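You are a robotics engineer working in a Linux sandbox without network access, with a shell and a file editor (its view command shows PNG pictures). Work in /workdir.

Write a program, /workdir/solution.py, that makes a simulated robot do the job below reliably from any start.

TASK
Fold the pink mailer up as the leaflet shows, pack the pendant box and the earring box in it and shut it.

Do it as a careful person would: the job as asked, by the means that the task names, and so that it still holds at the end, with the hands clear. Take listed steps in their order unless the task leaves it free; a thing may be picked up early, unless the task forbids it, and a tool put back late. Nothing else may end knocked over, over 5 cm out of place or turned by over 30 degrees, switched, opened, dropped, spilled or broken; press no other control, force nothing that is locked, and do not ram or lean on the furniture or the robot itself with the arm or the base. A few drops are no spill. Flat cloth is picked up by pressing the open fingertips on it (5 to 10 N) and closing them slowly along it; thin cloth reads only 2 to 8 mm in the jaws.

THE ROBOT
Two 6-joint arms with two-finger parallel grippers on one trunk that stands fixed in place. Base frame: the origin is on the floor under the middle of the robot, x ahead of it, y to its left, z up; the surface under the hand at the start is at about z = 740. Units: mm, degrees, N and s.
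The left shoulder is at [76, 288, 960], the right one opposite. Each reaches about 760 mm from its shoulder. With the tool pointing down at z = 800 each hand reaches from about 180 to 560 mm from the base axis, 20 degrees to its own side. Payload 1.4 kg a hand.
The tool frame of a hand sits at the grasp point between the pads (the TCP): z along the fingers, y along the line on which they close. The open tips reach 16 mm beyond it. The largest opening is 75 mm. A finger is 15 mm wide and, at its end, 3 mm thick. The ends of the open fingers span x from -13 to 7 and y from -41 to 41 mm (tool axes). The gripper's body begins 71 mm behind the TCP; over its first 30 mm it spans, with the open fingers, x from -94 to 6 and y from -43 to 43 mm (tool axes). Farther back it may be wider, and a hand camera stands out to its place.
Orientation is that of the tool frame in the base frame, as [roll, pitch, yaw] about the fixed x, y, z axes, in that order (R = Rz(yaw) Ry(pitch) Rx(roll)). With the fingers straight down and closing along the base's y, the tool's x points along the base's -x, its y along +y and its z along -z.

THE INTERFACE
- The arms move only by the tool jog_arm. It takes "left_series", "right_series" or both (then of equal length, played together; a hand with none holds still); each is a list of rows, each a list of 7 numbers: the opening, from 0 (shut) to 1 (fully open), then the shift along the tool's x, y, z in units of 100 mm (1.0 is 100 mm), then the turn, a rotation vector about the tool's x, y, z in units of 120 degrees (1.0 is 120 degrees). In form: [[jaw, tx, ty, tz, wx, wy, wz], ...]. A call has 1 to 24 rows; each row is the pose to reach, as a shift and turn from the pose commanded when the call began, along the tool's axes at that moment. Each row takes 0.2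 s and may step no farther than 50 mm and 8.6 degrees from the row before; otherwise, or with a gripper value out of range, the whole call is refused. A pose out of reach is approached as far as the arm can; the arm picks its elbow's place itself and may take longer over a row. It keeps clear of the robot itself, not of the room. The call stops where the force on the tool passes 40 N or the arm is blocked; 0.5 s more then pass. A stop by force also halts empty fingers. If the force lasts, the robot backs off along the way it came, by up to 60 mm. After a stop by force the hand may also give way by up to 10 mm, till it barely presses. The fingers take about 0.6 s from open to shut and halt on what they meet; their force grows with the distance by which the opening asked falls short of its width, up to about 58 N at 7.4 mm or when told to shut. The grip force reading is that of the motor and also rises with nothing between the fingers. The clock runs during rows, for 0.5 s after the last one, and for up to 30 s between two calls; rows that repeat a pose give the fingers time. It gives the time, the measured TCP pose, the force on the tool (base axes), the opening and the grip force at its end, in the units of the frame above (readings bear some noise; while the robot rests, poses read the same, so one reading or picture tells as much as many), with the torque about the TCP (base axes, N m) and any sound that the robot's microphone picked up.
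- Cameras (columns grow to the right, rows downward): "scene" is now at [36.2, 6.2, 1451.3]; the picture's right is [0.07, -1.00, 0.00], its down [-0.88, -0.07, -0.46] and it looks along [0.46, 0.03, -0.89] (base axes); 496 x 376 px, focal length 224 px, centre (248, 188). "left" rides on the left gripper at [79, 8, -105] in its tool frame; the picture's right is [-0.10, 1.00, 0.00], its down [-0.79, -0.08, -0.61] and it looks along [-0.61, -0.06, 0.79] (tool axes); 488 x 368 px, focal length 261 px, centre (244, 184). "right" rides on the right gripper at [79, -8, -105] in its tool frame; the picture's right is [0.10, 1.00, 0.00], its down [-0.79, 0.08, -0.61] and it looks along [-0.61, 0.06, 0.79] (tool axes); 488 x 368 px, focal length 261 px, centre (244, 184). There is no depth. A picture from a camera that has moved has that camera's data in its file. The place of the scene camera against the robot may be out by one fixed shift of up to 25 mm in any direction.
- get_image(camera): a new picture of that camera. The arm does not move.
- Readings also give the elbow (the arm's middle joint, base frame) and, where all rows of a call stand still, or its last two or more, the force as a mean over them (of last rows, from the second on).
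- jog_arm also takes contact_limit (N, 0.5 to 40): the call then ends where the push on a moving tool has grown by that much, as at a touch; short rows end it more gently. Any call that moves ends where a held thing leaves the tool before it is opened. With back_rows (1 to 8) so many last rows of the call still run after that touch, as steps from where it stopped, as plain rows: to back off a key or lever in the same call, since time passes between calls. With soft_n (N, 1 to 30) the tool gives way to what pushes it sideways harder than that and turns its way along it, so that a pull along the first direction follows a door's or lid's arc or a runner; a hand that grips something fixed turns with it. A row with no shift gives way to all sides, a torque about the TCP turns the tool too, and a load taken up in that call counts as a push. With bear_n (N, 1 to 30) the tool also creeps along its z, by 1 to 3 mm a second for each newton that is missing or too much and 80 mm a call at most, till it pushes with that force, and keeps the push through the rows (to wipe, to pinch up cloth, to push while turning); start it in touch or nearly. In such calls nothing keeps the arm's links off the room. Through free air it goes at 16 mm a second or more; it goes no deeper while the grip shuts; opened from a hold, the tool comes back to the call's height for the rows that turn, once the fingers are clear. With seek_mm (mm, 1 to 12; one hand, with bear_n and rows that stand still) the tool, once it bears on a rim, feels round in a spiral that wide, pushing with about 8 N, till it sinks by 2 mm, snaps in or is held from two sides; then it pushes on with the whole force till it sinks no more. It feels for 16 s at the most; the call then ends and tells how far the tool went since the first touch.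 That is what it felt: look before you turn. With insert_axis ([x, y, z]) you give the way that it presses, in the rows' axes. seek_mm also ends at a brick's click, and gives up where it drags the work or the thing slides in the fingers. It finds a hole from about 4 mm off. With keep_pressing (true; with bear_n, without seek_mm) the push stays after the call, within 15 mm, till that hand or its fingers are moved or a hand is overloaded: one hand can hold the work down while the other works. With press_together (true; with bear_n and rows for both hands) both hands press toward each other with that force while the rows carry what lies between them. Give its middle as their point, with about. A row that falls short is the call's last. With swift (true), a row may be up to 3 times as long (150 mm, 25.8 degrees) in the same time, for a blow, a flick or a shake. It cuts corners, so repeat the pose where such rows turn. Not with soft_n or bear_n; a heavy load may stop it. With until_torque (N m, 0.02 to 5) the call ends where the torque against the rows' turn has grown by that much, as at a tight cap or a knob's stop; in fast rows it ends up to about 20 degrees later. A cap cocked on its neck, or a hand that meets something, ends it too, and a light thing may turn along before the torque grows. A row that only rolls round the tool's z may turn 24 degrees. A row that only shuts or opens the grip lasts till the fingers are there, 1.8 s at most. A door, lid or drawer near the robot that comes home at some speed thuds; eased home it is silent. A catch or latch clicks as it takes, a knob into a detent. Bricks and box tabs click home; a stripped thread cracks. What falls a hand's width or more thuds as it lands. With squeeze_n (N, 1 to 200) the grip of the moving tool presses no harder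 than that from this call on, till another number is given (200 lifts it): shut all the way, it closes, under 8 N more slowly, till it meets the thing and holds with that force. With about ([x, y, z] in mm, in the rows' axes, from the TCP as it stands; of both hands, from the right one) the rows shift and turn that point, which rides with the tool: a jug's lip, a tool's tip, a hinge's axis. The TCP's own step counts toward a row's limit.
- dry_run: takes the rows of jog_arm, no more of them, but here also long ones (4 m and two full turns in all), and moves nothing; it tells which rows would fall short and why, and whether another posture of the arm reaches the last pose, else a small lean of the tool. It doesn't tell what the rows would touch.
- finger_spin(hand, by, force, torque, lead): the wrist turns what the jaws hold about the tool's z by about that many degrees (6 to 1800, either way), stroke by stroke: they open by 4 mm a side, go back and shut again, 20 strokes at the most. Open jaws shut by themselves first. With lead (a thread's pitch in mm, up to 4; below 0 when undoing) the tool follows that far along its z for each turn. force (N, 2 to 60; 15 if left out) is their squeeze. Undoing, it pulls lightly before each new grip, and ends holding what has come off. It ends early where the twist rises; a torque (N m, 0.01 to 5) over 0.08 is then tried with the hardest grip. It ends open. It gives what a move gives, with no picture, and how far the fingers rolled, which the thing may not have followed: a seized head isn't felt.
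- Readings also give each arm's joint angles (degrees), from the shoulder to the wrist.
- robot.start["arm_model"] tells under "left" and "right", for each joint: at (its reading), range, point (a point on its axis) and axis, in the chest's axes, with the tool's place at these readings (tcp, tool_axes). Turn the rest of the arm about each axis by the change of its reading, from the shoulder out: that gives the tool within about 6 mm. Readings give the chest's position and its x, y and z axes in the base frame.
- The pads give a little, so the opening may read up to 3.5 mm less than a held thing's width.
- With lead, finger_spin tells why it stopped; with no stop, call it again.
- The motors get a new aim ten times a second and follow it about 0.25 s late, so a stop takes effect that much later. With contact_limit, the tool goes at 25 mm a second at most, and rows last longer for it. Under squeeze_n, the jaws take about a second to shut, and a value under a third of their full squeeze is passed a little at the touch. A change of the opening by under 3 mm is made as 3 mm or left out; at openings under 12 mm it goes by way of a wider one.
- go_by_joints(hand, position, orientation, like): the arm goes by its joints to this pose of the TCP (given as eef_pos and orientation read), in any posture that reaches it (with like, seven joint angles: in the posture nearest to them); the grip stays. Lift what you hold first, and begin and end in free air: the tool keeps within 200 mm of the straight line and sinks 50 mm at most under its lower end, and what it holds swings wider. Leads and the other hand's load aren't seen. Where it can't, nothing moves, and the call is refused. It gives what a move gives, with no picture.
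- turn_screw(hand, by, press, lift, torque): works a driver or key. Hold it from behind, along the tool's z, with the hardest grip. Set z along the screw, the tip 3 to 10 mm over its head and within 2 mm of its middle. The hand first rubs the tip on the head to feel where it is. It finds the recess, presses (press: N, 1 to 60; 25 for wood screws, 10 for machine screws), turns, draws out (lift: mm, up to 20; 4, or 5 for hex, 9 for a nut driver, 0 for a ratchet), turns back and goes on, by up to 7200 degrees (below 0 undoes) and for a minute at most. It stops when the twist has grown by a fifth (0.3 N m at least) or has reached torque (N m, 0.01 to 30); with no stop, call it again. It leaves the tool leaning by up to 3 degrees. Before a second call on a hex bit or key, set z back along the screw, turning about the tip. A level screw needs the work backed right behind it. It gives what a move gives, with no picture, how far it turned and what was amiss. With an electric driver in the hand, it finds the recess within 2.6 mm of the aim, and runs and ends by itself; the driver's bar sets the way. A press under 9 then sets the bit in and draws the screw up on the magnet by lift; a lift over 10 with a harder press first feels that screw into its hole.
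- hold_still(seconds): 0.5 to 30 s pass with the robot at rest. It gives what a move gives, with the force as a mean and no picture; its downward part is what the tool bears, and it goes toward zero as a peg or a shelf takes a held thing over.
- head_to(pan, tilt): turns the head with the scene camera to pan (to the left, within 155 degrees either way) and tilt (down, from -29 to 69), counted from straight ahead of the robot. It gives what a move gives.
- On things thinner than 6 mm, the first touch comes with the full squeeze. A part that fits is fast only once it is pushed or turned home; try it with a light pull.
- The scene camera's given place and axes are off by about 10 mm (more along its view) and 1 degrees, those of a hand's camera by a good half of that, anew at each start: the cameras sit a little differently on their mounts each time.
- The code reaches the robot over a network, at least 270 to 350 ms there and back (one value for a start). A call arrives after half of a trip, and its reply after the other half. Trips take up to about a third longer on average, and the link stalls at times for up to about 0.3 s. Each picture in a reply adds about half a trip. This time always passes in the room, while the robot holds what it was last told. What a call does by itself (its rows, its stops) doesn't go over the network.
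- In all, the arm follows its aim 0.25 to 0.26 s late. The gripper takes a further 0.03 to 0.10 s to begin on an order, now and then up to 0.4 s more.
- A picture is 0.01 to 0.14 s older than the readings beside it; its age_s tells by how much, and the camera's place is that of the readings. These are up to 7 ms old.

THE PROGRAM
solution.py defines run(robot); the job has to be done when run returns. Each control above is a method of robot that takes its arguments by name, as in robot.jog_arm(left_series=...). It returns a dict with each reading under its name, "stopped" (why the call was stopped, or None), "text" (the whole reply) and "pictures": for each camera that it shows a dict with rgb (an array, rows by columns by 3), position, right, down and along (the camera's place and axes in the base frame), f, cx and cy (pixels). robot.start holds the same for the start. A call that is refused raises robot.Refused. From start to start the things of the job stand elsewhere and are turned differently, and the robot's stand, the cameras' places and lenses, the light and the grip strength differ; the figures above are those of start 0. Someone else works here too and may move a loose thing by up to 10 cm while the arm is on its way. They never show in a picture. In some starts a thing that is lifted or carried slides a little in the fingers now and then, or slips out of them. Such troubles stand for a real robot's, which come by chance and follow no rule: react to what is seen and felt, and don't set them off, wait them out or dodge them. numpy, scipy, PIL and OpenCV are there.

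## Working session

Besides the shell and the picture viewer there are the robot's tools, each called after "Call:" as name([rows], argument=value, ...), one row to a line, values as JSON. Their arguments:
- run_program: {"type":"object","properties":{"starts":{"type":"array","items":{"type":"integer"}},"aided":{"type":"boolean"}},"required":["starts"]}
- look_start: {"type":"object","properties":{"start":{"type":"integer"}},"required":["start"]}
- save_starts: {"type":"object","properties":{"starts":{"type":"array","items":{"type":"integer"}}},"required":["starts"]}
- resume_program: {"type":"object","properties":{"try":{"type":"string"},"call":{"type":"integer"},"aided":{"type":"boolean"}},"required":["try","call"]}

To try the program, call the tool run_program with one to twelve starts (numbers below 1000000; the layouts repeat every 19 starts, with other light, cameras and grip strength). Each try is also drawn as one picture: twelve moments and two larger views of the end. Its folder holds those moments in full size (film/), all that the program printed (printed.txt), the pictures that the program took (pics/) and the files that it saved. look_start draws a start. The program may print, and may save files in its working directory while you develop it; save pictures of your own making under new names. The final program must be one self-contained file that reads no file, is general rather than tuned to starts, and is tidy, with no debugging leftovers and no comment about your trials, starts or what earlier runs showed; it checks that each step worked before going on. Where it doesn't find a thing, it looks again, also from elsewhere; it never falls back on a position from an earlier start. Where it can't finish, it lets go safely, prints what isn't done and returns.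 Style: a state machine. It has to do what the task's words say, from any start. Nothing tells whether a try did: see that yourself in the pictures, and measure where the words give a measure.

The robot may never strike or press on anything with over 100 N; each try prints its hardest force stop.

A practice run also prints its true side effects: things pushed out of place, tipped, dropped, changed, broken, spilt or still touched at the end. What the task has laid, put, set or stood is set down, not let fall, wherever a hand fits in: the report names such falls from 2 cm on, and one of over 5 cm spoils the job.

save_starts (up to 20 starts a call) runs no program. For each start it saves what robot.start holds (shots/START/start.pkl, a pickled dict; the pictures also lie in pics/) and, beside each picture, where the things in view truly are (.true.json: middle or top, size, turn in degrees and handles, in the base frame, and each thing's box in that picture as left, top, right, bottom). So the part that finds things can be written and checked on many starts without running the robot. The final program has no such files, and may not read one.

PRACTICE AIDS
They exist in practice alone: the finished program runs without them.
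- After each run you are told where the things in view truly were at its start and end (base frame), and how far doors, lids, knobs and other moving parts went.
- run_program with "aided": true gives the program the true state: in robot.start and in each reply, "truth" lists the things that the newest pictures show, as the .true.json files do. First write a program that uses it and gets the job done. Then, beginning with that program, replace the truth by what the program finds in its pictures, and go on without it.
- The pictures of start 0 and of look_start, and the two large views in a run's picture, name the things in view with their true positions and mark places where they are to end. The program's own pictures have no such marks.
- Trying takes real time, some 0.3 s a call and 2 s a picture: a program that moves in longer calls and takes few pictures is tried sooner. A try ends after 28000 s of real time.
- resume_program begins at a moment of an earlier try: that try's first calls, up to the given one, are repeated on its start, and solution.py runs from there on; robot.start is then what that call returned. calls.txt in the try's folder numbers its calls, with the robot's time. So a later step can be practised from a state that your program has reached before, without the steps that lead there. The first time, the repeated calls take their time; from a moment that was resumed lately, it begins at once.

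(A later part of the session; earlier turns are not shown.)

```bash
cd /workdir; cat src/a_geom.py src/c_mailer.py src/e_motion.py
```

```text
"""Folds the pink mailer, packs the pendant box and the earring box in it, and shuts it.

Units are mm, degrees and N. "World" is the robot's base frame. The mailer's own frame has its
origin on the table under the middle of the base, X toward the lid, Y to the left and Z up.
"""
import itertools
import re
from collections import Counter
from contextlib import suppress
from dataclasses import dataclass, field, replace
from functools import cached_property, partial
from typing import Callable

import cv2
import numpy as np
from scipy.linalg import block_diag
from scipy.ndimage import gaussian_filter1d
from scipy.optimize import least_squares
from scipy.spatial import cKDTree
from scipy.spatial.transform import Rotation

TABLE = 740.0
EX, EY, EZ = np.eye(3)
SIDE = {"left": 1, "right": -1}
OTHER = {"left": "right", "right": "left"}


class Trouble(Exception):
    """A step did not go as planned; the state machine looks again and decides anew."""


# ---------------------------------------------------------------- geometry

def sin(deg):
    return np.sin(np.radians(deg))


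def cos(deg):
    return np.cos(np.radians(deg))


def atan2(y, x):
    return np.degrees(np.arctan2(y, x))


def wrap(deg):
    return (deg + 180) % 360 - 180


def norm(v):
    return np.linalg.norm(v, axis=-1)


def dot(a, b):
    return np.sum(a * b, axis=-1)


def vec(x, y, z):
    return np.stack(np.broadcast_arrays(x, y, z), axis=-1).astype(float)


def turn(rotvec):
    return Rotation.from_rotvec(np.array(rotvec, float), degrees=True).as_matrix()


def rotvec(matrix):
    return Rotation.from_matrix(matrix).as_rotvec(degrees=True)


def heading(deg):
    return vec(cos(deg), sin(deg), 0)


def tool(camera, lean=0, toward=0):
    """Orientation of a hand that points down with its camera on the side `camera` (an azimuth),
    after its wrist has leant over by `lean` toward the azimuth `toward`."""
    return turn(lean * heading(toward + 90)) @ turn((camera - 180) * EZ) @ np.diag([-1.0, 1, -1])


def line(a, b, step):
    a, b = np.asarray(a, float), np.asarray(b, float)
    return np.linspace(a, b, int(norm(b - a) / step) + 2)


def spread(centre, reach, step):
    return centre + np.linspace(-reach, reach, 2 * int(np.ceil(reach / step)) + 1)


def sheet(corner, along, across, step):
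    """Points that cover a parallelogram."""
    return (line(corner, corner + along, step)[:, None] + line(0 * across, across, step)).reshape(-1, 3)


def balls(points, radius=0.0):
    return np.c_[points, np.full(len(points), radius)]


def given_pose(picture):
    axes = np.column_stack([picture[key] for key in ("right", "down", "along")])
    return np.array(picture["position"], float), Rotation.from_matrix(axes).as_matrix()


# ---------------------------------------------------------------- the mailer

CARD = 3.0
HALF_LENGTH, HALF_WIDTH, WALL = 54.0, 88.0, 63.2
EAR_HINGE, WING_HINGE, TOP_HINGE, INNER_HINGE, WALL_END = 84.7, 77.2, 151.0, 158.0, 219.2
LID_HINGE, TUCK_HINGE, TUCK_END = 117.2, 222.3, 281.0


@dataclass
class Panel:
    parent: str          # the panel it hangs on
    hinge: np.ndarray    # a point of its crease on the flat blank
    outward: np.ndarray  # the way it lies from that crease on the flat blank
    outline: np.ndarray  # its corners on the flat blank, anticlockwise

    def __post_init__(self):
        self.hinge, self.outward = vec(*self.hinge, CARD / 2), vec(*self.outward, 0)
        self.axis, outline = np.cross(self.outward, EZ), np.array(self.outline, np.float32)
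        self.outline = (outline if cv2.contourArea(outline, True) > 0 else outline[::-1]).astype(float)
        corner, size = outline.min(0), np.ptp(outline, axis=0)
        grid = sheet(vec(*corner, 0), size[0] * EX, size[1] * EY, 14)[:, :2]
        inside = [p for p in grid if cv2.pointPolygonTest(outline, tuple(p), True) > 5]
        rim = np.concatenate([line(a, b, 8)[1:] for a, b in zip(outline, np.roll(outline, -1, 0))])
        self.rim = vec(*rim.T, CARD / 2)
        self.points = np.r_[self.rim, vec(*np.reshape(inside, (-1, 2)).T, CARD / 2)]


def blank():
    """The panels of the flat mailer; each comes after the one it hangs on."""
    def both_halves(half):
        return half + [(x, -y) for x, y in half[::-1]]

    notch = [(-LID_HINGE + 10.7 * sin(a), 10.7 * cos(a)) for a in (0, 30, 60, 85)]
    rounding = [(259 + 22 * sin(a), 50.8 + 22 * cos(a)) for a in (0, 22.5, 45, 67.5, 90)]
    ear = [(57.4, EAR_HINGE), (115.2, EAR_HINGE), (113.6, 110.3), (99.3, 135), (61, 135), (57.4, 131.3)]
    wing = [(216, WING_HINGE), (197.3, 131.3), (164.3, 131.3), (150, 121.5), (139, 112), (130.5, 102), (125, 93),
            (121.5, 85), (120.3, WING_HINGE)]
    tab = [(48.4, WALL_END), (38, WALL_END), (38, 222), (19, 222), (19, WALL_END)]
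    inner = [(51.4, INNER_HINGE)] + tab + [(-x, y) for x, y in tab[::-1]] + [(-51.4, INNER_HINGE)]
    panels = {
        "base": Panel("", (0, 0), (1, 0), both_halves([(-HALF_LENGTH, HALF_WIDTH), (HALF_LENGTH, HALF_WIDTH)])),
        "front wall": Panel("base", (-HALF_LENGTH, 0), (-1, 0),
                            both_halves([(-HALF_LENGTH, EAR_HINGE), (-LID_HINGE, EAR_HINGE)] + notch)),
        "back wall": Panel("base", (HALF_LENGTH, 0), (1, 0),
                           both_halves([(HALF_LENGTH, EAR_HINGE), (LID_HINGE, EAR_HINGE)])),
        "lid": Panel("back wall", (LID_HINGE, 0), (1, 0),
                     both_halves([(LID_HINGE, WING_HINGE), (TUCK_HINGE, WING_HINGE)])),
        "tuck flap": Panel("lid", (TUCK_HINGE, 0), (1, 0), both_halves([(TUCK_HINGE, 72.8)] + rounding)),
    }
    for side, s in SIDE.items():
        def add(name, parent, hinge, outline):
            panels[f"{side} {name}"] = Panel(parent, (0, s * hinge), (0, s), np.array(outline) * [1, s])

        add("front ear", "front wall", EAR_HINGE, np.array(ear) * [-1, 1])
        add("back ear", "back wall", EAR_HINGE, ear)
        add("lid wing", "lid", WING_HINGE, wing)
        add("outer wall", "base", HALF_WIDTH,
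            [(55.6, HALF_WIDTH), (55.6, TOP_HINGE), (-55.6, TOP_HINGE), (-55.6, HALF_WIDTH)])
        add("wall top", f"{side} outer wall", TOP_HINGE,
            [(55.6, TOP_HINGE), (55.6, INNER_HINGE), (-55.6, INNER_HINGE), (-55.6, TOP_HINGE)])
        add("inner wall", f"{side} wall top", INNER_HINGE, inner)
    return panels


PANELS = blank()
CREASES = [name for name in PANELS if name != "base"]


@dataclass(frozen=True)
class Mailer:
    """Where the mailer stands, and how far each of its creases is folded."""
    x: float
    y: float
    yaw: float
    folds: dict = field(default_factory=lambda: dict.fromkeys(CREASES, 0.0))

    @property
    def origin(self):
        return vec(self.x, self.y, TABLE)

    @cached_property
    def axes(self):
        return turn(self.yaw * EZ)

    def world(self, points):
        return self.origin + np.asarray(points, float) @ self.axes.T

    def local(self, points):
        return (points - self.origin) @ self.axes

    def folded(self, folds):
        return replace(self, folds={**self.folds, **folds})

    @cached_property
    def frames(self):
        """For each panel, the turn and shift that take it from the flat blank to the mailer's frame."""
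        frames = {"base": (np.eye(3), np.zeros(3))}
        turns = turn([self.folds[name] * PANELS[name].axis for name in CREASES])
        for name, fold in zip(CREASES, turns):
            panel = PANELS[name]
            axes, shift = frames[panel.parent]
            frames[name] = axes @ fold, shift + axes @ (panel.hinge - fold @ panel.hinge)
        return frames

    def poses(self):
        """The turns and shifts that take all panels from the flat blank into the world."""
        axes, shifts = zip(*self.frames.values())
        return self.axes @ np.array(axes), self.world(shifts)

    def place(self, name, point):
        """Where a point of the flat blank, riding on that panel, is in the mailer's frame."""
        axes, shift = self.frames[name]
        return shift + np.asarray(point, float) @ axes.T

    def hinge(self, name):
        """A point of a crease and its axis, in the world."""
        return self.world(self.place(name, PANELS[name].hinge)), self.axes @ self.frames[name][0] @ PANELS[name].axis

    def outline(self, names=PANELS):
        return balls(self.world(np.concatenate([self.place(name, PANELS[name].points) for name in names])), CARD / 2)


# ---------------------------------------------------------------- moving the arms

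ROBOT_BODY = np.r_[balls(sheet(vec(100, -430, 880), 62 * EX, 860 * EY, 25), 14),
                   balls(sheet(vec(150, -430, 780), 70 * EZ, 860 * EY, 25), 23)]
MOST_ROWS = 24
FULL_SQUEEZE = 200
MOST_LEAD = 100.0    # a command farther ahead of the hand counts as blocked
PARK = {hand: (vec(300, 400 * s, 960), tool(180 + 15 * s)) for hand, s in SIDE.items()}


@dataclass
class Aim:
    """A pose for a hand, in the mailer's frame."""
    place: np.ndarray          # where the working point is to be
    axes: np.ndarray
    jaw: float = 0.0           # opening in mm
    force: tuple = (0, 0, 0)   # what the working point is to push with
    point: tuple = (0, 0, 0)   # the working point, from midway between the tips, in the tool's axes
    folds: dict = field(default_factory=dict)  # the creases that stand otherwise by then

    def moved(self, shift, **changes):
        return replace(self, place=np.add(self.place, shift), **changes)

    def pushing(self, force):
        return replace(self, force=force)

    def slack(self):
        return replace(self, force=(0, 0, 0))

    def drawn_back(self, distance, **changes):
        return self.moved(-distance * self.axes[:, 2], **changes)

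    def tip(self, mailer):
        return mailer.world(self.place - self.axes @ self.point), mailer.axes @ self.axes


class Motion:
    """Moves the soft arms: each command leads its target by the friction and the load to be expected."""

    def __init__(self, robot):
        self.robot = robot
        self.arms = {hand: Arm(hand, robot.start) for hand in SIDE}
        self.mailer = None
        self.things = {}  # balls that outline the other things on the table
        self.clicks = 0   # how many clicks the microphone has picked up

    # -- commands

    def jog(self, series, **options):
        """Plays (joint command, opening) rows of equal number for one hand or both."""
        rows, last = {hand: [] for hand in series}, {hand: self.arms[hand].command for hand in series}
        for step in zip(*series.values()):
            ends = [Chain(hand, [last[hand], q]) for hand, (q, _) in zip(series, step)]
            parts = 1 + int(max(max(norm(c.tcp[1] - c.tcp[0]) / 45, norm(rotvec(c.axes[0].T @ c.axes[1])) / 8)
                                for c in ends))
            for hand, (q, jaw) in zip(series, step):
                rows[hand] += [(between, jaw) for between in np.linspace(last[hand], q, parts + 1)[1:]]
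                last[hand] = q
        arguments = {}
        for hand in rows:
            arm, (commands, jaws) = self.arms[hand], zip(*rows[hand][:MOST_ROWS])
            start, chain = Chain(hand, arm.command), Chain(hand, commands)
            arguments[hand + "_series"] = np.c_[np.clip(np.array(jaws) / OPEN, 0, 1), (chain.tcp - start.tcp) @ start.axes / 100,
                                                rotvec(start.axes.T @ chain.axes) / 120].tolist()
            arm.command, arm.jaw = commands[-1], jaws[-1]
        reply, done = self.robot.jog_arm(**arguments, **options), MOST_ROWS
        for arm in self.arms.values():
            arm.read(reply)
        self.clicks += "".join(re.findall(r"heard: .*", reply["text"])).count("click")
        slip = re.search(r"row (\d+).*left the tool", reply["stopped"] or "")
        if slip:
            done = int(slip[1])
            for hand in rows:
                self.arms[hand].command = self.arms[hand].q
                rows[hand] += rows[hand][-1:]
        elif reply["stopped"] or re.search(r"short by (?!0\.0 mm and \d\.)", reply["text"]):
            for hand in rows:
                self.arms[hand].halt()
            raise Trouble(f"an arm stopped: {reply['stopped'] or 'it fell short of its aim'}")
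        if len(rows[hand]) > done:
            self.jog({hand: rest[done:] for hand, rest in rows.items()}, **options)

    def lead(self, hand, targets, jaws, pushes):
        arm, rows = self.arms[hand], []
        if (joint_margin(np.array(targets)) < np.minimum(1, joint_margin(arm.target) - .5)).any():
            raise Trouble(f"the {hand} hand cannot reach its aim")
        for q, jaw, push in zip(targets, jaws, pushes):
            arm.drift = np.clip(arm.drift + (q - arm.target) / .1, -1, 1)
            arm.target, arm.push = q, push
            rows.append((q + PLAY * arm.drift + arm.trim + push * (1 / STIFFNESS + FLEX), jaw))
        return rows

    def move(self, step=12, least=1, **aims):
        """Takes one hand or both through their aims in straight lines, `step` mm a row."""
        series = {hand: [] for hand in aims}
        for ends in zip(*aims.values()):
            legs = [(self.arms[hand].tip(self.arms[hand].target), aim.tip(self.mailer))
                    for hand, aim in zip(aims, ends)]
            count = max(least, *(int(max(norm(b[0] - a[0]), 3 * norm(rotvec(a[1].T @ b[1]))) / step) + 1
                                 for a, b in legs))
            share = np.linspace(0, 1, count + 1)[1:, None]
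            for hand, aim, (a, b) in zip(aims, ends, legs):
                arm = self.arms[hand]
                targets = arm.posture(a[0] + share * (b[0] - a[0]), a[1] @ turn(share * rotvec(a[1].T @ b[1])))
                chain = Chain(hand, targets[-1])
                push = chain.torques(chain.tcp + chain.axes @ (TIP + aim.point), self.mailer.axes @ aim.force)
                push /= max(1, norm(Chain(hand, targets[-1] + push * (1 / STIFFNESS + FLEX)).tcp - chain.tcp) / MOST_LEAD)
                series[hand] += self.lead(hand, targets, arm.jaw + share[:, 0] * (aim.jaw - arm.jaw),
                                          arm.push + share * (push - arm.push))
                arm.jaw = aim.jaw
        self.jog(series)

    def grip(self, hand, jaw, squeeze=FULL_SQUEEZE):
        self.arms[hand].squeeze = squeeze
        self.jog({hand: [(self.arms[hand].command, jaw)]}, squeeze_n=squeeze)
        return self.arms[hand].opening

    def settle(self, hand, within=1.2):
        """In free air, trims away what friction has left between the target and the readings."""
        arm = self.arms[hand]
        for _ in range(4):
            if norm(arm.tip()[0] - arm.tip(arm.target)[0]) < within:
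                return
            miss, changed = arm.target - arm.q, arm.resume()
            off = np.abs(miss) > .08
            arm.drift = np.where(off, np.clip(arm.drift + 1.2 * np.sign(miss), -1, 1), arm.drift)
            arm.trim = np.clip(arm.trim + .7 * miss * off * (not changed), -1.2, 1.2)
            self.jog({hand: self.lead(hand, [arm.target], [arm.jaw], [arm.push])})

    def where(self, hand, point=(0, 0, 0)):
        """Where a working point of the hand has got to, in the mailer's frame."""
        tip, axes = self.arms[hand].tip(self.arms[hand].strained())
        return self.mailer.local(tip + axes @ point)

    def now(self, hand):
        """The aim at which the hand stays as it is, without pushing."""
        tip, axes = self.arms[hand].tip(self.arms[hand].target)
        return Aim(self.mailer.local(tip), self.mailer.axes.T @ axes, self.arms[hand].jaw)

    def drive(self, hand, aims, most=4.0, within=3.0):
        """Goes through aims against a load, pushing up to `most` N harder wherever the hand lags. Gives the last lag."""
        arm, extra, lag = self.arms[hand], 0.0, 0.0
        for aim in aims:
            way = np.array(aim.force) / max(norm(aim.force), 1e-6)
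            for _ in range(3):
                self.move(step=7, least=2, **{hand: [replace(aim, force=aim.force + extra * way)]})
                lag, spent = (aim.place - self.where(hand, aim.point)) @ way, extra >= most
                chain = Chain(hand, arm.q)
                levers = chain.torques(chain.tcp + chain.axes @ TIP, self.mailer.axes @ way)
                give = levers ** 2 @ np.radians(1000 / STIFFNESS + 1000 * FLEX)
                extra = np.clip(extra + .8 * lag / (give + .5), -norm(aim.force) / 2, most)
                if lag < within or spent:
                    break
        return lag

    # -- free moves

    def posture(self, hand, aim):
        return self.arms[hand].posture(*aim.tip(self.mailer))

    def obstacles(self, hand):
        other = self.arms[OTHER[hand]]
        around = [ROBOT_BODY, other.outline(other.q, other.jaw) + [0, 0, 0, 15], *self.things.values()]
        return np.concatenate(around + ([self.mailer.outline()] if self.mailer else []))

    def room(self, hand, postures, jaw, obstacles):
        arm = self.arms[hand]
        room = [*arm.clearance(postures, jaw, obstacles), *arm.headroom(postures, jaw)]
        if arm.load:
            room.append((norm(obstacles[:, :3] - arm.tip(postures)[0][:, None]) - obstacles[:, 3]).min(1) - arm.load)
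        return np.min(room, axis=0)

    def route(self, hand, goal, jaw):
        """Postures between which the arm can go straight by its joints without touching anything."""
        arm, obstacles = self.arms[hand], self.obstacles(hand)
        ends = np.array([arm.target, goal])
        at_ends, tips = self.room(hand, ends, jaw, obstacles), arm.tip(ends)[0]
        chance, margin = np.random.default_rng(0), min(14, joint_margin(ends).min() - .1)

        def spare(postures):
            needed = np.minimum(18, (at_ends[:, None] - 2 + .15 * norm(arm.tip(postures)[0] - tips[:, None])).min(0))
            return np.minimum(self.room(hand, postures, jaw, obstacles) - needed, joint_margin(postures) - margin)

        def free(a, b):
            postures = np.linspace(a, b, int(np.abs(b - a).max() / 2) + 4)
            return all((spare(postures[k::4]) >= 0).all() for k in (2, 0, 1, 3))

        def ways_out(q):
            tip, axes = arm.tip(q)
            shifts = [-b * axes[:, 2] + u * EZ for b, u in ((70, 0), (0, 60), (50, 70), (0, 140), (130, 40))]
            return [[q]] + [[q, p] for p in arm.posture(tip + np.array(shifts), axes) if free(q, p)]

        def grown(tree):
            way = tree[chance.integers(len(tree))]
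            tip, axes = arm.tip(way[-1])
            postures = arm.posture(tip + chance.normal(size=(12, 3)) * 45 + 20 * EZ,
                                   turn(chance.normal(size=(12, 3)) * 10) @ axes)
            best = postures[spare(postures).argmax()]
            return [way + [best]] if free(way[-1], best) else []

        outs, ins, park = ways_out(ends[0]), ways_out(goal), arm.posture(*PARK[hand])
        tried = set()
        for _ in range(250):
            for (i, out), (k, into) in itertools.product(enumerate(outs), enumerate(ins)):
                if (i, k) not in tried and (max(i, k) < 6 or i == len(outs) - 1 and k < 4 or k == len(ins) - 1 and i < 4):
                    tried.add((i, k))
                    if free(out[-1], into[-1]):
                        return out[1:] + into[::-1]
            homeward = [next((way for way in tree[:-4:-1] + tree[:6] if free(way[-1], park)), None) for tree in (outs, ins)]
            if all(homeward):
                return homeward[0][1:] + [park] + homeward[1][::-1]
            outs, ins = (tree + ([] if way else grown(tree)) for tree, way in zip((outs, ins), homeward))
        raise Trouble(f"the {hand} hand finds no free way")

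    def swing(self, hand, goal, jaw):
        """Takes an arm through free air to a posture."""
        arm = self.arms[hand]
        if joint_margin(goal) < 1:
            raise Trouble(f"the {hand} hand cannot reach its aim")
        targets, last = [], arm.target
        for q in self.route(hand, goal, max(jaw, arm.jaw)):
            share = np.linspace(0, 1, int(np.abs(q - last).max() / 5) + 3)[1:, None]
            targets += list(last + (q - last) * (share + share ** 2 * (3 - 2 * share)) / 2)
            last = q
        arm.trim = np.zeros(6)
        rows = self.lead(hand, targets, np.linspace(arm.jaw, jaw, len(targets)), np.zeros((len(targets), 6)))
        self.jog({hand: rows}, squeeze_n=arm.squeeze if arm.load else FULL_SQUEEZE)
        arm.resume()

    def travel(self, hand, aim):
        self.swing(hand, self.posture(hand, aim), aim.jaw)

    def park(self, hand):
        arm = self.arms[hand]
        if norm(arm.posture(*PARK[hand]) - arm.target) > 8:
            self.swing(hand, arm.posture(*PARK[hand]), arm.jaw)
```

```bash
cd /workdir; cat src/f_watch.py src/g_strokes.py
```

```text
# ---------------------------------------------------------------- looking

LEANS = [(0, 0)] + list(itertools.product((12, 24, 36, 46, 55, 64), range(0, 360, 20)))
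POSES = np.array([tool(camera, *lean) for camera in range(0, 360, 15) for lean in LEANS])
GAZE = vec(-sin(20), 0, cos(20))            # a hand's camera sees best along this way, past the fingertips
EFFORT = np.array([2, 1.5, 1.5, 1, 1, .6])  # how much a degree of each joint counts
HEAD_POSES = [(10, 62), (-25, 58), (40, 58), (10, 45)]
HAND_DOUBT, SCENE_DOUBT = (1, .25), (3, .2)  # of a calibrated camera's place, in mm and degrees
CALIBRATION_VIEWS = 11


def corner(axes, way):
    """The point of the shut fingertips that leads when they move that way."""
    lead = np.clip(np.einsum("...i,...ij->...j", way, axes) / .15, -1, 1)
    return vec(1.75 + 6.25 * lead[..., 0], 2 * lead[..., 1], 0)


class Watch(Motion):
    """Keeps the models of the cameras, the mailer and the other things true to the pictures."""

    def __init__(self, robot):
        super().__init__(robot)
        self.casts, self.blocks, self.front_edge = {}, {}, None
        self.scene_error = np.zeros(3), np.eye(3)
        self.fixed = set()  # creases that are locked at a right angle

    def blockers(self, camera, q=None):
        """The parts of the robot that may block a camera's sight; of its own arm, the hand at the readings q."""
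        parts = [part for arm in self.arms.values() if arm.hand != camera for part in arm.blockers(arm.q, arm.opening)]
        return parts + (self.arms[camera].blockers(q, self.arms[camera].opening)[:3] if camera in SIDE else [])

    def view(self, camera, doubt=None):
        picture = self.robot.get_image(camera=camera)["pictures"][camera]
        if camera not in self.casts:
            self.casts[camera] = colour_cast(picture)
        if camera in SIDE:
            q = self.arms[camera].q
            pose, blockers, doubt = self.arms[camera].camera(q), self.blockers(camera, q), doubt or HAND_DOUBT
        else:
            (place, axes), (shift, twist) = given_pose(picture), self.scene_error
            pose, blockers, doubt = (place + shift, axes @ twist), self.blockers(camera), doubt or SCENE_DOUBT
        return View(picture, *pose, blockers, doubt, self.casts[camera], self.things.get("leaflet"))

    def viewpoints(self, hand, target, distances, poses):
        """Postures in free air in which the hand's camera faces a point from one of these distances."""
        arm = self.arms[hand]
        postures = np.concatenate([arm.posture(target - poses @ (arm.mount[0] + distance * GAZE - TIP), poses)
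                                   for distance in distances])
        postures = postures[joint_margin(postures) > 10]
        if len(postures):
            postures = postures[self.room(hand, postures, arm.jaw, self.obstacles(hand)[::2]) > 45]
        if not len(postures):
            raise Trouble(f"the {hand} hand finds no place to look from")
        return postures

    def camera_at(self, hand, q):
        return Camera(self.robot.start["pictures"][hand], *self.arms[hand].camera(q), self.blockers(hand, q))

    # -- the table

    def survey(self):
        """Finds the flat blank, the leaflet, the board, the boxes and the table's edge with the scene camera."""
        self.mailer = None
        for hand in SIDE:
            self.park(hand)
        for pan, tilt in HEAD_POSES:
            self.robot.head_to(pan=pan, tilt=tilt)
            view = self.view("scene", (.01, .01))
            mailer, score = find_mailer(view, Mailer(400, 100, 0), 280, 180)
            if score > .6:
                self.mailer, _ = refine(mailer, [view], {"place": 10, "yaw": 3}, (15, 8))
                return self.note_things(view)
        raise Trouble("the mailer is nowhere in sight")

    def note_things(self, view):
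        self.front_edge = find_front_edge(view)
        leaflet, score = find_leaflet(view, self.mailer)
        if score > 1:
            self.things["leaflet"] = leaflet
        for name in SIZES:
            block, score = find_block(view, Block(name, 400, -150, 0, 0 if name == "board" else SIZES["board"][2]), 330)
            if score > .7:
                self.note(block)

    def note(self, block):
        self.blocks[block.name], self.things[block.name] = block, block.outline()
        if block.floor == CARD:
            del self.things[block.name]

    # -- the cameras' and arms' errors

    def calibrate(self):
        """Looks at the flat blank from many sides and touches it with either hand, and fits the arms' errors."""
        sightings, touches = ({hand: [] for hand in SIDE} for _ in range(2))
        before = self.view("scene")
        for hand, arm in self.arms.items():
            self.grip(hand, 0)
            postures = self.viewpoints(hand, self.mailer.world((50, 0, 0)), (210, 300), POSES[::5])
            apart = 1e4 - 1e3 * arm.frame(postures)[1][:, 2, 2] - norm(postures - arm.q)
            while len(sightings[hand]) < CALIBRATION_VIEWS and apart.max() > 0:
                q = postures[apart.argmax()]
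                if self.camera_at(hand, q).edges(self.mailer).length.sum() < 750:
                    apart[apart.argmax()] = 0
                    continue
                apart = np.minimum(apart, norm((postures - q) * EFFORT))
                self.swing(hand, q, 0)
                sightings[hand] += self.sight(hand)
                self.fit_errors(sightings, touches)
            if len(sightings[hand]) < CALIBRATION_VIEWS:
                raise Trouble(f"the {hand} hand has too few views of the blank")
            touches[hand] = [self.touch(hand, lean) for lean in (10, 45)]
            self.park(hand)
        view = self.view("scene", (20, 1))
        if self.fit_errors(sightings, touches) > 6 or np.mean(view.evidence * before.evidence < 0) > .01:
            raise Trouble("the views of the blank do not agree")
        refine(self.mailer, [view], {}, (45, 30, 20, 12, 8, 5, 4, 4))
        (shift, twist), (place, axes) = self.scene_error, view.given
        self.scene_error = shift + view.place - place, twist @ axes.T @ view.axes
        self.note_things(view)

    def sight(self, hand):
        """The readings, the camera's pose against the blank and that pose's weights, if the blank fits the picture."""
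        view = self.view(hand, (15, 3))
        _, covariance = refine(self.mailer, [view], {}, (45, 30, 20, 12, 8, 5, 3, 2, 2))
        whiten = np.linalg.inv(np.linalg.cholesky(covariance[-6:, -6:] + np.diag(np.repeat([.5, .12], 3) ** 2)))
        sighting = (self.arms[hand].q, self.mailer.local(view.place), self.mailer.axes.T @ view.axes,
                    whiten @ np.kron(np.eye(2), self.mailer.axes))
        return [sighting] if view.misfit(self.mailer)[0] < .01 else []

    def touch(self, hand, lean):
        """Touches the blank lightly. Gives the readings there, and the point of the tool that touched."""
        leans, places = (10, 25, 35, 45, 55), list(itertools.product((-40, 0, 40), range(-180, 181, 60)))
        aims = [Aim(vec(*place, CARD), axes, point=corner(axes, -EZ)) for place in places
                for axes in (self.mailer.axes.T @ tool(180, angle, 125 * SIDE[hand]) for angle in leans)]
        postures = np.array([self.posture(hand, aim) for aim in aims])
        room = np.minimum(3 * joint_margin(postures), self.arms[hand].clearance(postures, 0, ROBOT_BODY)[1])
        aim = aims[np.argmax(np.minimum(room, 50) - np.tile(np.abs(np.subtract(leans, lean)), len(places)) / 2)]
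        self.travel(hand, aim.moved(30 * EZ))
        self.move(step=5, least=3, **{hand: [aim.moved(3 * EZ), aim.moved(-3 * EZ, force=-2.5 * EZ)]})
        touched = self.arms[hand].strained(), TIP + aim.point
        self.move(**{hand: [aim.moved(35 * EZ)]})
        return touched

    def fit_errors(self, sightings, touches):
        """Fits both arms' errors and the blank's pose to the sightings and touches. Gives the worst miss, in sigmas."""
        pose = np.array([self.mailer.x, self.mailer.y, self.mailer.yaw])

        def misses(x):
            mailer, found = Mailer(*x[:3]), [(x[:3] - pose) / [40, 40, 4], x[3:] / np.tile(ERROR_SIZES, 2)]
            for arm, errors in zip(self.arms.values(), x[3:].reshape(2, -1)):
                if sightings[arm.hand]:
                    q, places, axes, whiten = map(np.array, zip(*sightings[arm.hand]))
                    place, turns = arm.camera(q, errors)
                    off = np.c_[places - mailer.local(place), rotvec(axes @ turns.transpose(0, 2, 1) @ mailer.axes)]
                    found.append(np.einsum("nij,nj->ni", whiten, off).ravel())
                if touches[arm.hand]:
                    q, points = map(np.array, zip(*touches[arm.hand]))
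                    tcp, axes = arm.frame(q, errors)
                    found.append((tcp[:, 2] + dot(axes[:, 2], points) - TABLE - CARD) / .4)
            return np.concatenate(found)

        fit = least_squares(misses, np.r_[pose, *(arm.errors for arm in self.arms.values())], loss="soft_l1", f_scale=2)
        self.mailer = Mailer(*fit.x[:3])
        for arm, errors in zip(self.arms.values(), fit.x[3:].reshape(2, -1)):
            arm.errors = errors
        return np.abs(fit.fun).max()

    # -- the mailer, as it is folded

    def relocate(self):
        """Looks for the mailer anew with the scene camera, if it is not where it is thought to be."""
        view = self.view("scene")
        share, _ = view.misfit(self.mailer)
        if share > .02:
            mailer, _ = refine(find_mailer(view, self.mailer, 140, 45)[0], [view], {"place": 10, "yaw": 3}, (12, 8, 5))
            if view.misfit(mailer)[0] < min(.7 * share, .04):
                self.mailer = mailer

    def glance(self, hand):
        """Just before a touch, trims the mailer's pose to what the hand's camera sees."""
        view = self.view(hand)
        mailer, _ = refine(self.mailer, [view], {"place": 2.5, "yaw": .8})
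        share, area = view.misfit(mailer)
        if share > .015:
            moved, _ = refine(self.mailer, [view], {"place": 7, "yaw": 2.5}, (16, 10, 6, 4, 2.5, 2))
            if view.misfit(moved)[0] < share / 2:
                mailer, (share, area) = moved, view.misfit(moved)
        if share * area > 800 and share > .05 or norm(mailer.origin - self.mailer.origin) > 14:
            raise Trouble("the mailer is not where it was")
        self.mailer = mailer

    def viewpoint(self, hand, creases, known, views):
        """A new posture, near if possible, in which the hand's camera adds most to what is known of the pose and creases."""
        arm, count = self.arms[hand], 3 + len(CREASES)
        panels = [name for crease in creases for name in riders(crease)[:3]] or PANELS
        postures = self.viewpoints(hand, self.mailer.outline(panels)[:, :3].mean(0), (180, 280), POSES[::4])
        efforts = norm((postures - arm.q) * EFFORT)
        for view in views:
            efforts += 500 * (norm(arm.camera(postures)[0] - view.place) < 90)
        order = efforts.argsort()

        def cost(k):
            camera = self.camera_at(hand, postures[k])
            e = camera.edges(self.mailer)
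            rows = np.c_[camera.slopes(self.mailer, e)] / (2.5 * e.noise[:, None])
            weights = rows.T @ rows + block_diag(np.linalg.inv(known), np.diag(np.repeat(HAND_DOUBT, 3) ** -2.0))
            return norm(vagueness(np.linalg.inv(weights)[:count, :count], creases)) + efforts[k] / 250

        return postures[min(order[np.unique(np.int32(np.linspace(0, 1, 70) ** 2 * (len(order) - 1)))], key=cost)]

    def look(self, hand, unsure):
        """Finds the mailer's pose, and each unsure crease's angle within its range, from up to three viewpoints."""
        count, views = 3 + len(CREASES), []
        unsure = {name: unsure[name] for name in CREASES if name in unsure and not name.endswith("top")}
        doubt = {name: 2.5 for name, fold in self.mailer.folds.items()
                 if abs(fold) > 3 and name not in self.fixed and not name.endswith("top")}
        doubt.update(dict.fromkeys(unsure, 8), place=8, yaw=2.5)
        known = np.diag(doubts(doubt) ** 2)

        def fit(*reaches):
            mailer, covariance = refine(self.mailer, views, doubt, reaches)
            vague = [name for name, sigma in zip(CREASES, np.diag(covariance)[3:] ** .5) if sigma > 1.5 and name not in unsure]
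            self.mailer = mailer.folded({name: self.mailer.folds[name] for name in vague})
            return covariance[:count, :count]

        while len(views) < 3 and vagueness(known, unsure).max() > 1:
            self.swing(hand, self.viewpoint(hand, unsure, known, views), self.arms[hand].jaw)
            views.append(self.view(hand))
            fit(16, 10, 6, 4)
            for name, limits in unsure.items():
                self.mailer = sweep(self.mailer, views, name, *limits)
            known = fit(6, 4, 2.5, 2)
        if any(share > .04 and share * area > 500 for share, area in (view.misfit(self.mailer) for view in views)):
            raise Trouble("the mailer does not look as expected")


def vagueness(covariance, creases):
    """How unsure the mailer's pose and these creases are, against what will do."""
    sigma = np.diag(covariance) ** .5
    return np.r_[sigma[:3] / [1.6, 1.6, .7], [sigma[3 + CREASES.index(name)] / 1.8 for name in creases]]


# ---------------------------------------------------------------- planning strokes

FINGER = 3.0    # thickness of a fingertip
ELASTIC = 13.0  # a crease springs back fully from this angle
MOST_COST = 150


def lacking(have, need):
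    """Cost of having less room than is wanted."""
    return 10 * (np.maximum(need - have, 0) / need) ** 2 + 20 * np.maximum(-have, 0) / need


def standing(mailer, but=()):
    """The card that stands clear of the table."""
    card = mailer.outline([name for name in PANELS if name not in but] + ["base"])
    return card[card[:, 2] > TABLE + 2 * CARD]


@dataclass
class Mark:
    """One moment of a stroke: how the mailer stands, where the fingertip is and how it pushes."""
    mailer: Mailer
    place: np.ndarray
    way: np.ndarray
    force: float = 0.0
    gap: float = 0.0  # how far the fingers keep from the card

    def ahead(self, gap=10):
        return replace(self, place=self.place - gap * self.way, force=0, gap=gap)


class Strokes(Watch):
    """Chooses how to hold a hand so that only its fingertips touch the card, and pushes panels over."""

    def postures(self, hand, places, axes, points):
        tips = places - np.einsum("...ij,...j->...i", axes, np.asarray(points, float))
        return self.arms[hand].posture(self.mailer.world(tips), self.mailer.axes @ axes)

    def cost(self, hand, postures, jaw, force, mailer, touched, others=None):
        """How cramped each posture is, among the card, the other things, and the balls `others` or the other arm."""
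        arm, other, chain = self.arms[hand], self.arms[OTHER[hand]], Chain(hand, postures)
        others = other.outline(other.q, other.jaw) if others is None else others
        push = chain.torques(chain.tcp + chain.axes @ TIP, force @ self.mailer.axes.T)
        commands, untouched = postures + (1 / STIFFNESS + FLEX) * push, standing(mailer, touched)
        around = np.concatenate([ROBOT_BODY, *self.things.values()])
        terms = [3 * lacking(np.minimum(joint_margin(postures), joint_margin(commands) + 5), 16),
                 lacking(arm.headroom(postures, jaw)[1], 20),
                 lacking(np.min(arm.clearance(postures, jaw, around), 0), 30),
                 lacking(np.min(arm.clearance(postures, jaw, others), 0) - 25, 40),
                 lacking(arm.clearance(postures, jaw, mailer.outline())[1], 26)]
        if len(untouched):
            terms.append(lacking(arm.clearance(postures, jaw, untouched)[0], 14))
        if np.any(force):
            terms.append(3 * lacking(np.min(arm.clearance(commands, jaw, ROBOT_BODY), 0), 15))
            terms.append(5 * (norm(Chain(hand, commands).tcp - chain.tcp) / MOST_LEAD) ** 4)
        return sum(terms)

    def best(self, hand, options, touched=(), others=None, bias=0):
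        """Of several lists of aims, the one that leaves the most room."""
        costs = np.zeros((len(options), len(options[0])))
        for k, aims in enumerate(zip(*options)):
            places, axes, points, jaws, forces = (np.array([getattr(aim, key) for aim in aims], float)
                                                  for key in ("place", "axes", "point", "jaw", "force"))
            postures = self.postures(hand, places, axes, points)
            able = (joint_margin(postures) > 3) & np.isfinite(costs).all(1)
            costs[~able, k] = np.inf
            if able.any():
                costs[able, k] = self.cost(hand, postures[able], jaws.max(), forces[able],
                                           self.mailer.folded(aims[0].folds), touched, others)
        chosen = np.argmin(costs.sum(1) + bias)
        self.accept(hand, costs[chosen], options[chosen])
        return options[chosen]

    def accept(self, hand, costs, aims):
        if max(costs) > MOST_COST:
            raise Trouble(f"the {hand} hand has no room for its stroke")

    def plan(self, hand, marks, touched):
        """Aims with which the shut fingers push the touched panels through the marks."""
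        arm, steps = self.arms[hand], []
        for mark in marks:
            points = corner(POSES, mark.way)
            able = joint_margin(self.postures(hand, mark.place, POSES, points)) > 4
            if not able.any():
                raise Trouble(f"the {hand} hand cannot reach the {touched[0]}")
            axes, points, back, pushed = POSES[able], points[able], np.full(able.sum(), 40.0), mark.mailer.outline(touched)
            for _ in range(7):
                postures = self.postures(hand, mark.place - back[:, None] * mark.way, axes, points)
                back = np.clip(back - arm.clearance(postures, 0, pushed)[0] + .7 * mark.gap, 0, 40)
            postures = self.postures(hand, mark.place - back[:, None] * mark.way, axes, points)
            cost = self.cost(hand, postures, 0, mark.force * mark.way, mark.mailer, touched)
            cost += (back / 8) ** 2 + lacking(arm.headroom(postures, 0)[0], 4) + 1e3 * (joint_margin(postures) < 3)
            kept = np.argsort(cost)[:500]
            steps.append([values[kept] for values in (cost, postures, axes, points, back)])
        total, links = steps[0][0], []
        for before, after in zip(steps, steps[1:]):
            change = after[1][:, None] - before[1]
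            ways = total + dot(change, change) / 300
            links.append(ways.argmin(1))
            total = ways.min(1) + after[0]
        chosen = [total.argmin()]
        for link in links[::-1]:
            chosen.insert(0, link[chosen[0]])
        aims = [Aim(mark.place - back[k] * mark.way, axes[k], 0, mark.force * mark.way, points[k])
                for mark, (_, _, axes, points, back), k in zip(marks, steps, chosen)]
        self.accept(hand, [step[0][k] for step, k in zip(steps, chosen)], aims)
        return aims

    def swept(self, hand, aims):
        return np.concatenate([self.arms[hand].outline(self.posture(hand, aim), aim.jaw) for aim in aims])

    def mark_on(self, name, angle, point, moment=0, panel=None, way=1, folds=None):
        """The mark for folding a crease further (`way` 1) or back (-1) to an angle, by a point of the flat blank."""
        mailer = self.mailer.folded({**(folds or {}), name: angle})
        axes, shift = mailer.frames[panel or name]
        radius = (vec(*point, 0) - PANELS[name].hinge) @ PANELS[name].outward
        bent = np.clip(way * (angle - self.mailer.folds[name]) / ELASTIC, 0, 1)
        return Mark(mailer, shift + axes @ vec(*point, CARD * (way < 0)), way * axes[:, 2], bent * moment / radius)

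    def riding(self, aim, name, before, after):
        """Where an aim that rides on a panel comes to when the folds change."""
        (a, p), (b, q) = (self.mailer.folded(folds).frames[name] for folds in (before, after))
        return replace(aim, place=b @ a.T @ (aim.place - p) + q, axes=b @ a.T @ aim.axes, folds=after)

    def carried(self, aim, goal):
        """Where an aim that rides with the mailer comes to when the mailer goes to `goal`."""
        spin = self.mailer.axes.T @ goal.axes
        return replace(aim, place=self.mailer.local(goal.world(aim.place)), axes=spin @ aim.axes, force=spin @ aim.force)

    def approach(self, hand, *aims, within=2.0):
        """Travels to the first aim, checks from there where the mailer is, and comes to rest at the last."""
        self.travel(hand, aims[0])
        self.glance(hand)
        self.move(**{hand: aims[-1:]})
        self.settle(hand, within)

    def push(self, hand, marks, touched, rest):
        """Pushes a panel through the marks, and lets it spring back. At the mark `rest` it has left the fingers.

        Gives how far the fingers stayed short of the last mark.
        """
        aims = self.plan(hand, marks, touched)
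        self.approach(hand, aims[0], within=2.5)
        self.move(step=7, **{hand: aims[1:]})
        lag = (aims[-1].place - self.where(hand, aims[-1].point)) @ marks[-1].way
        back = aims[-2:rest:-1] + [aims[rest].moved(-8 * marks[rest].way)]
        self.move(step=14, **{hand: [aim.slack() for aim in back]})
        return lag
```

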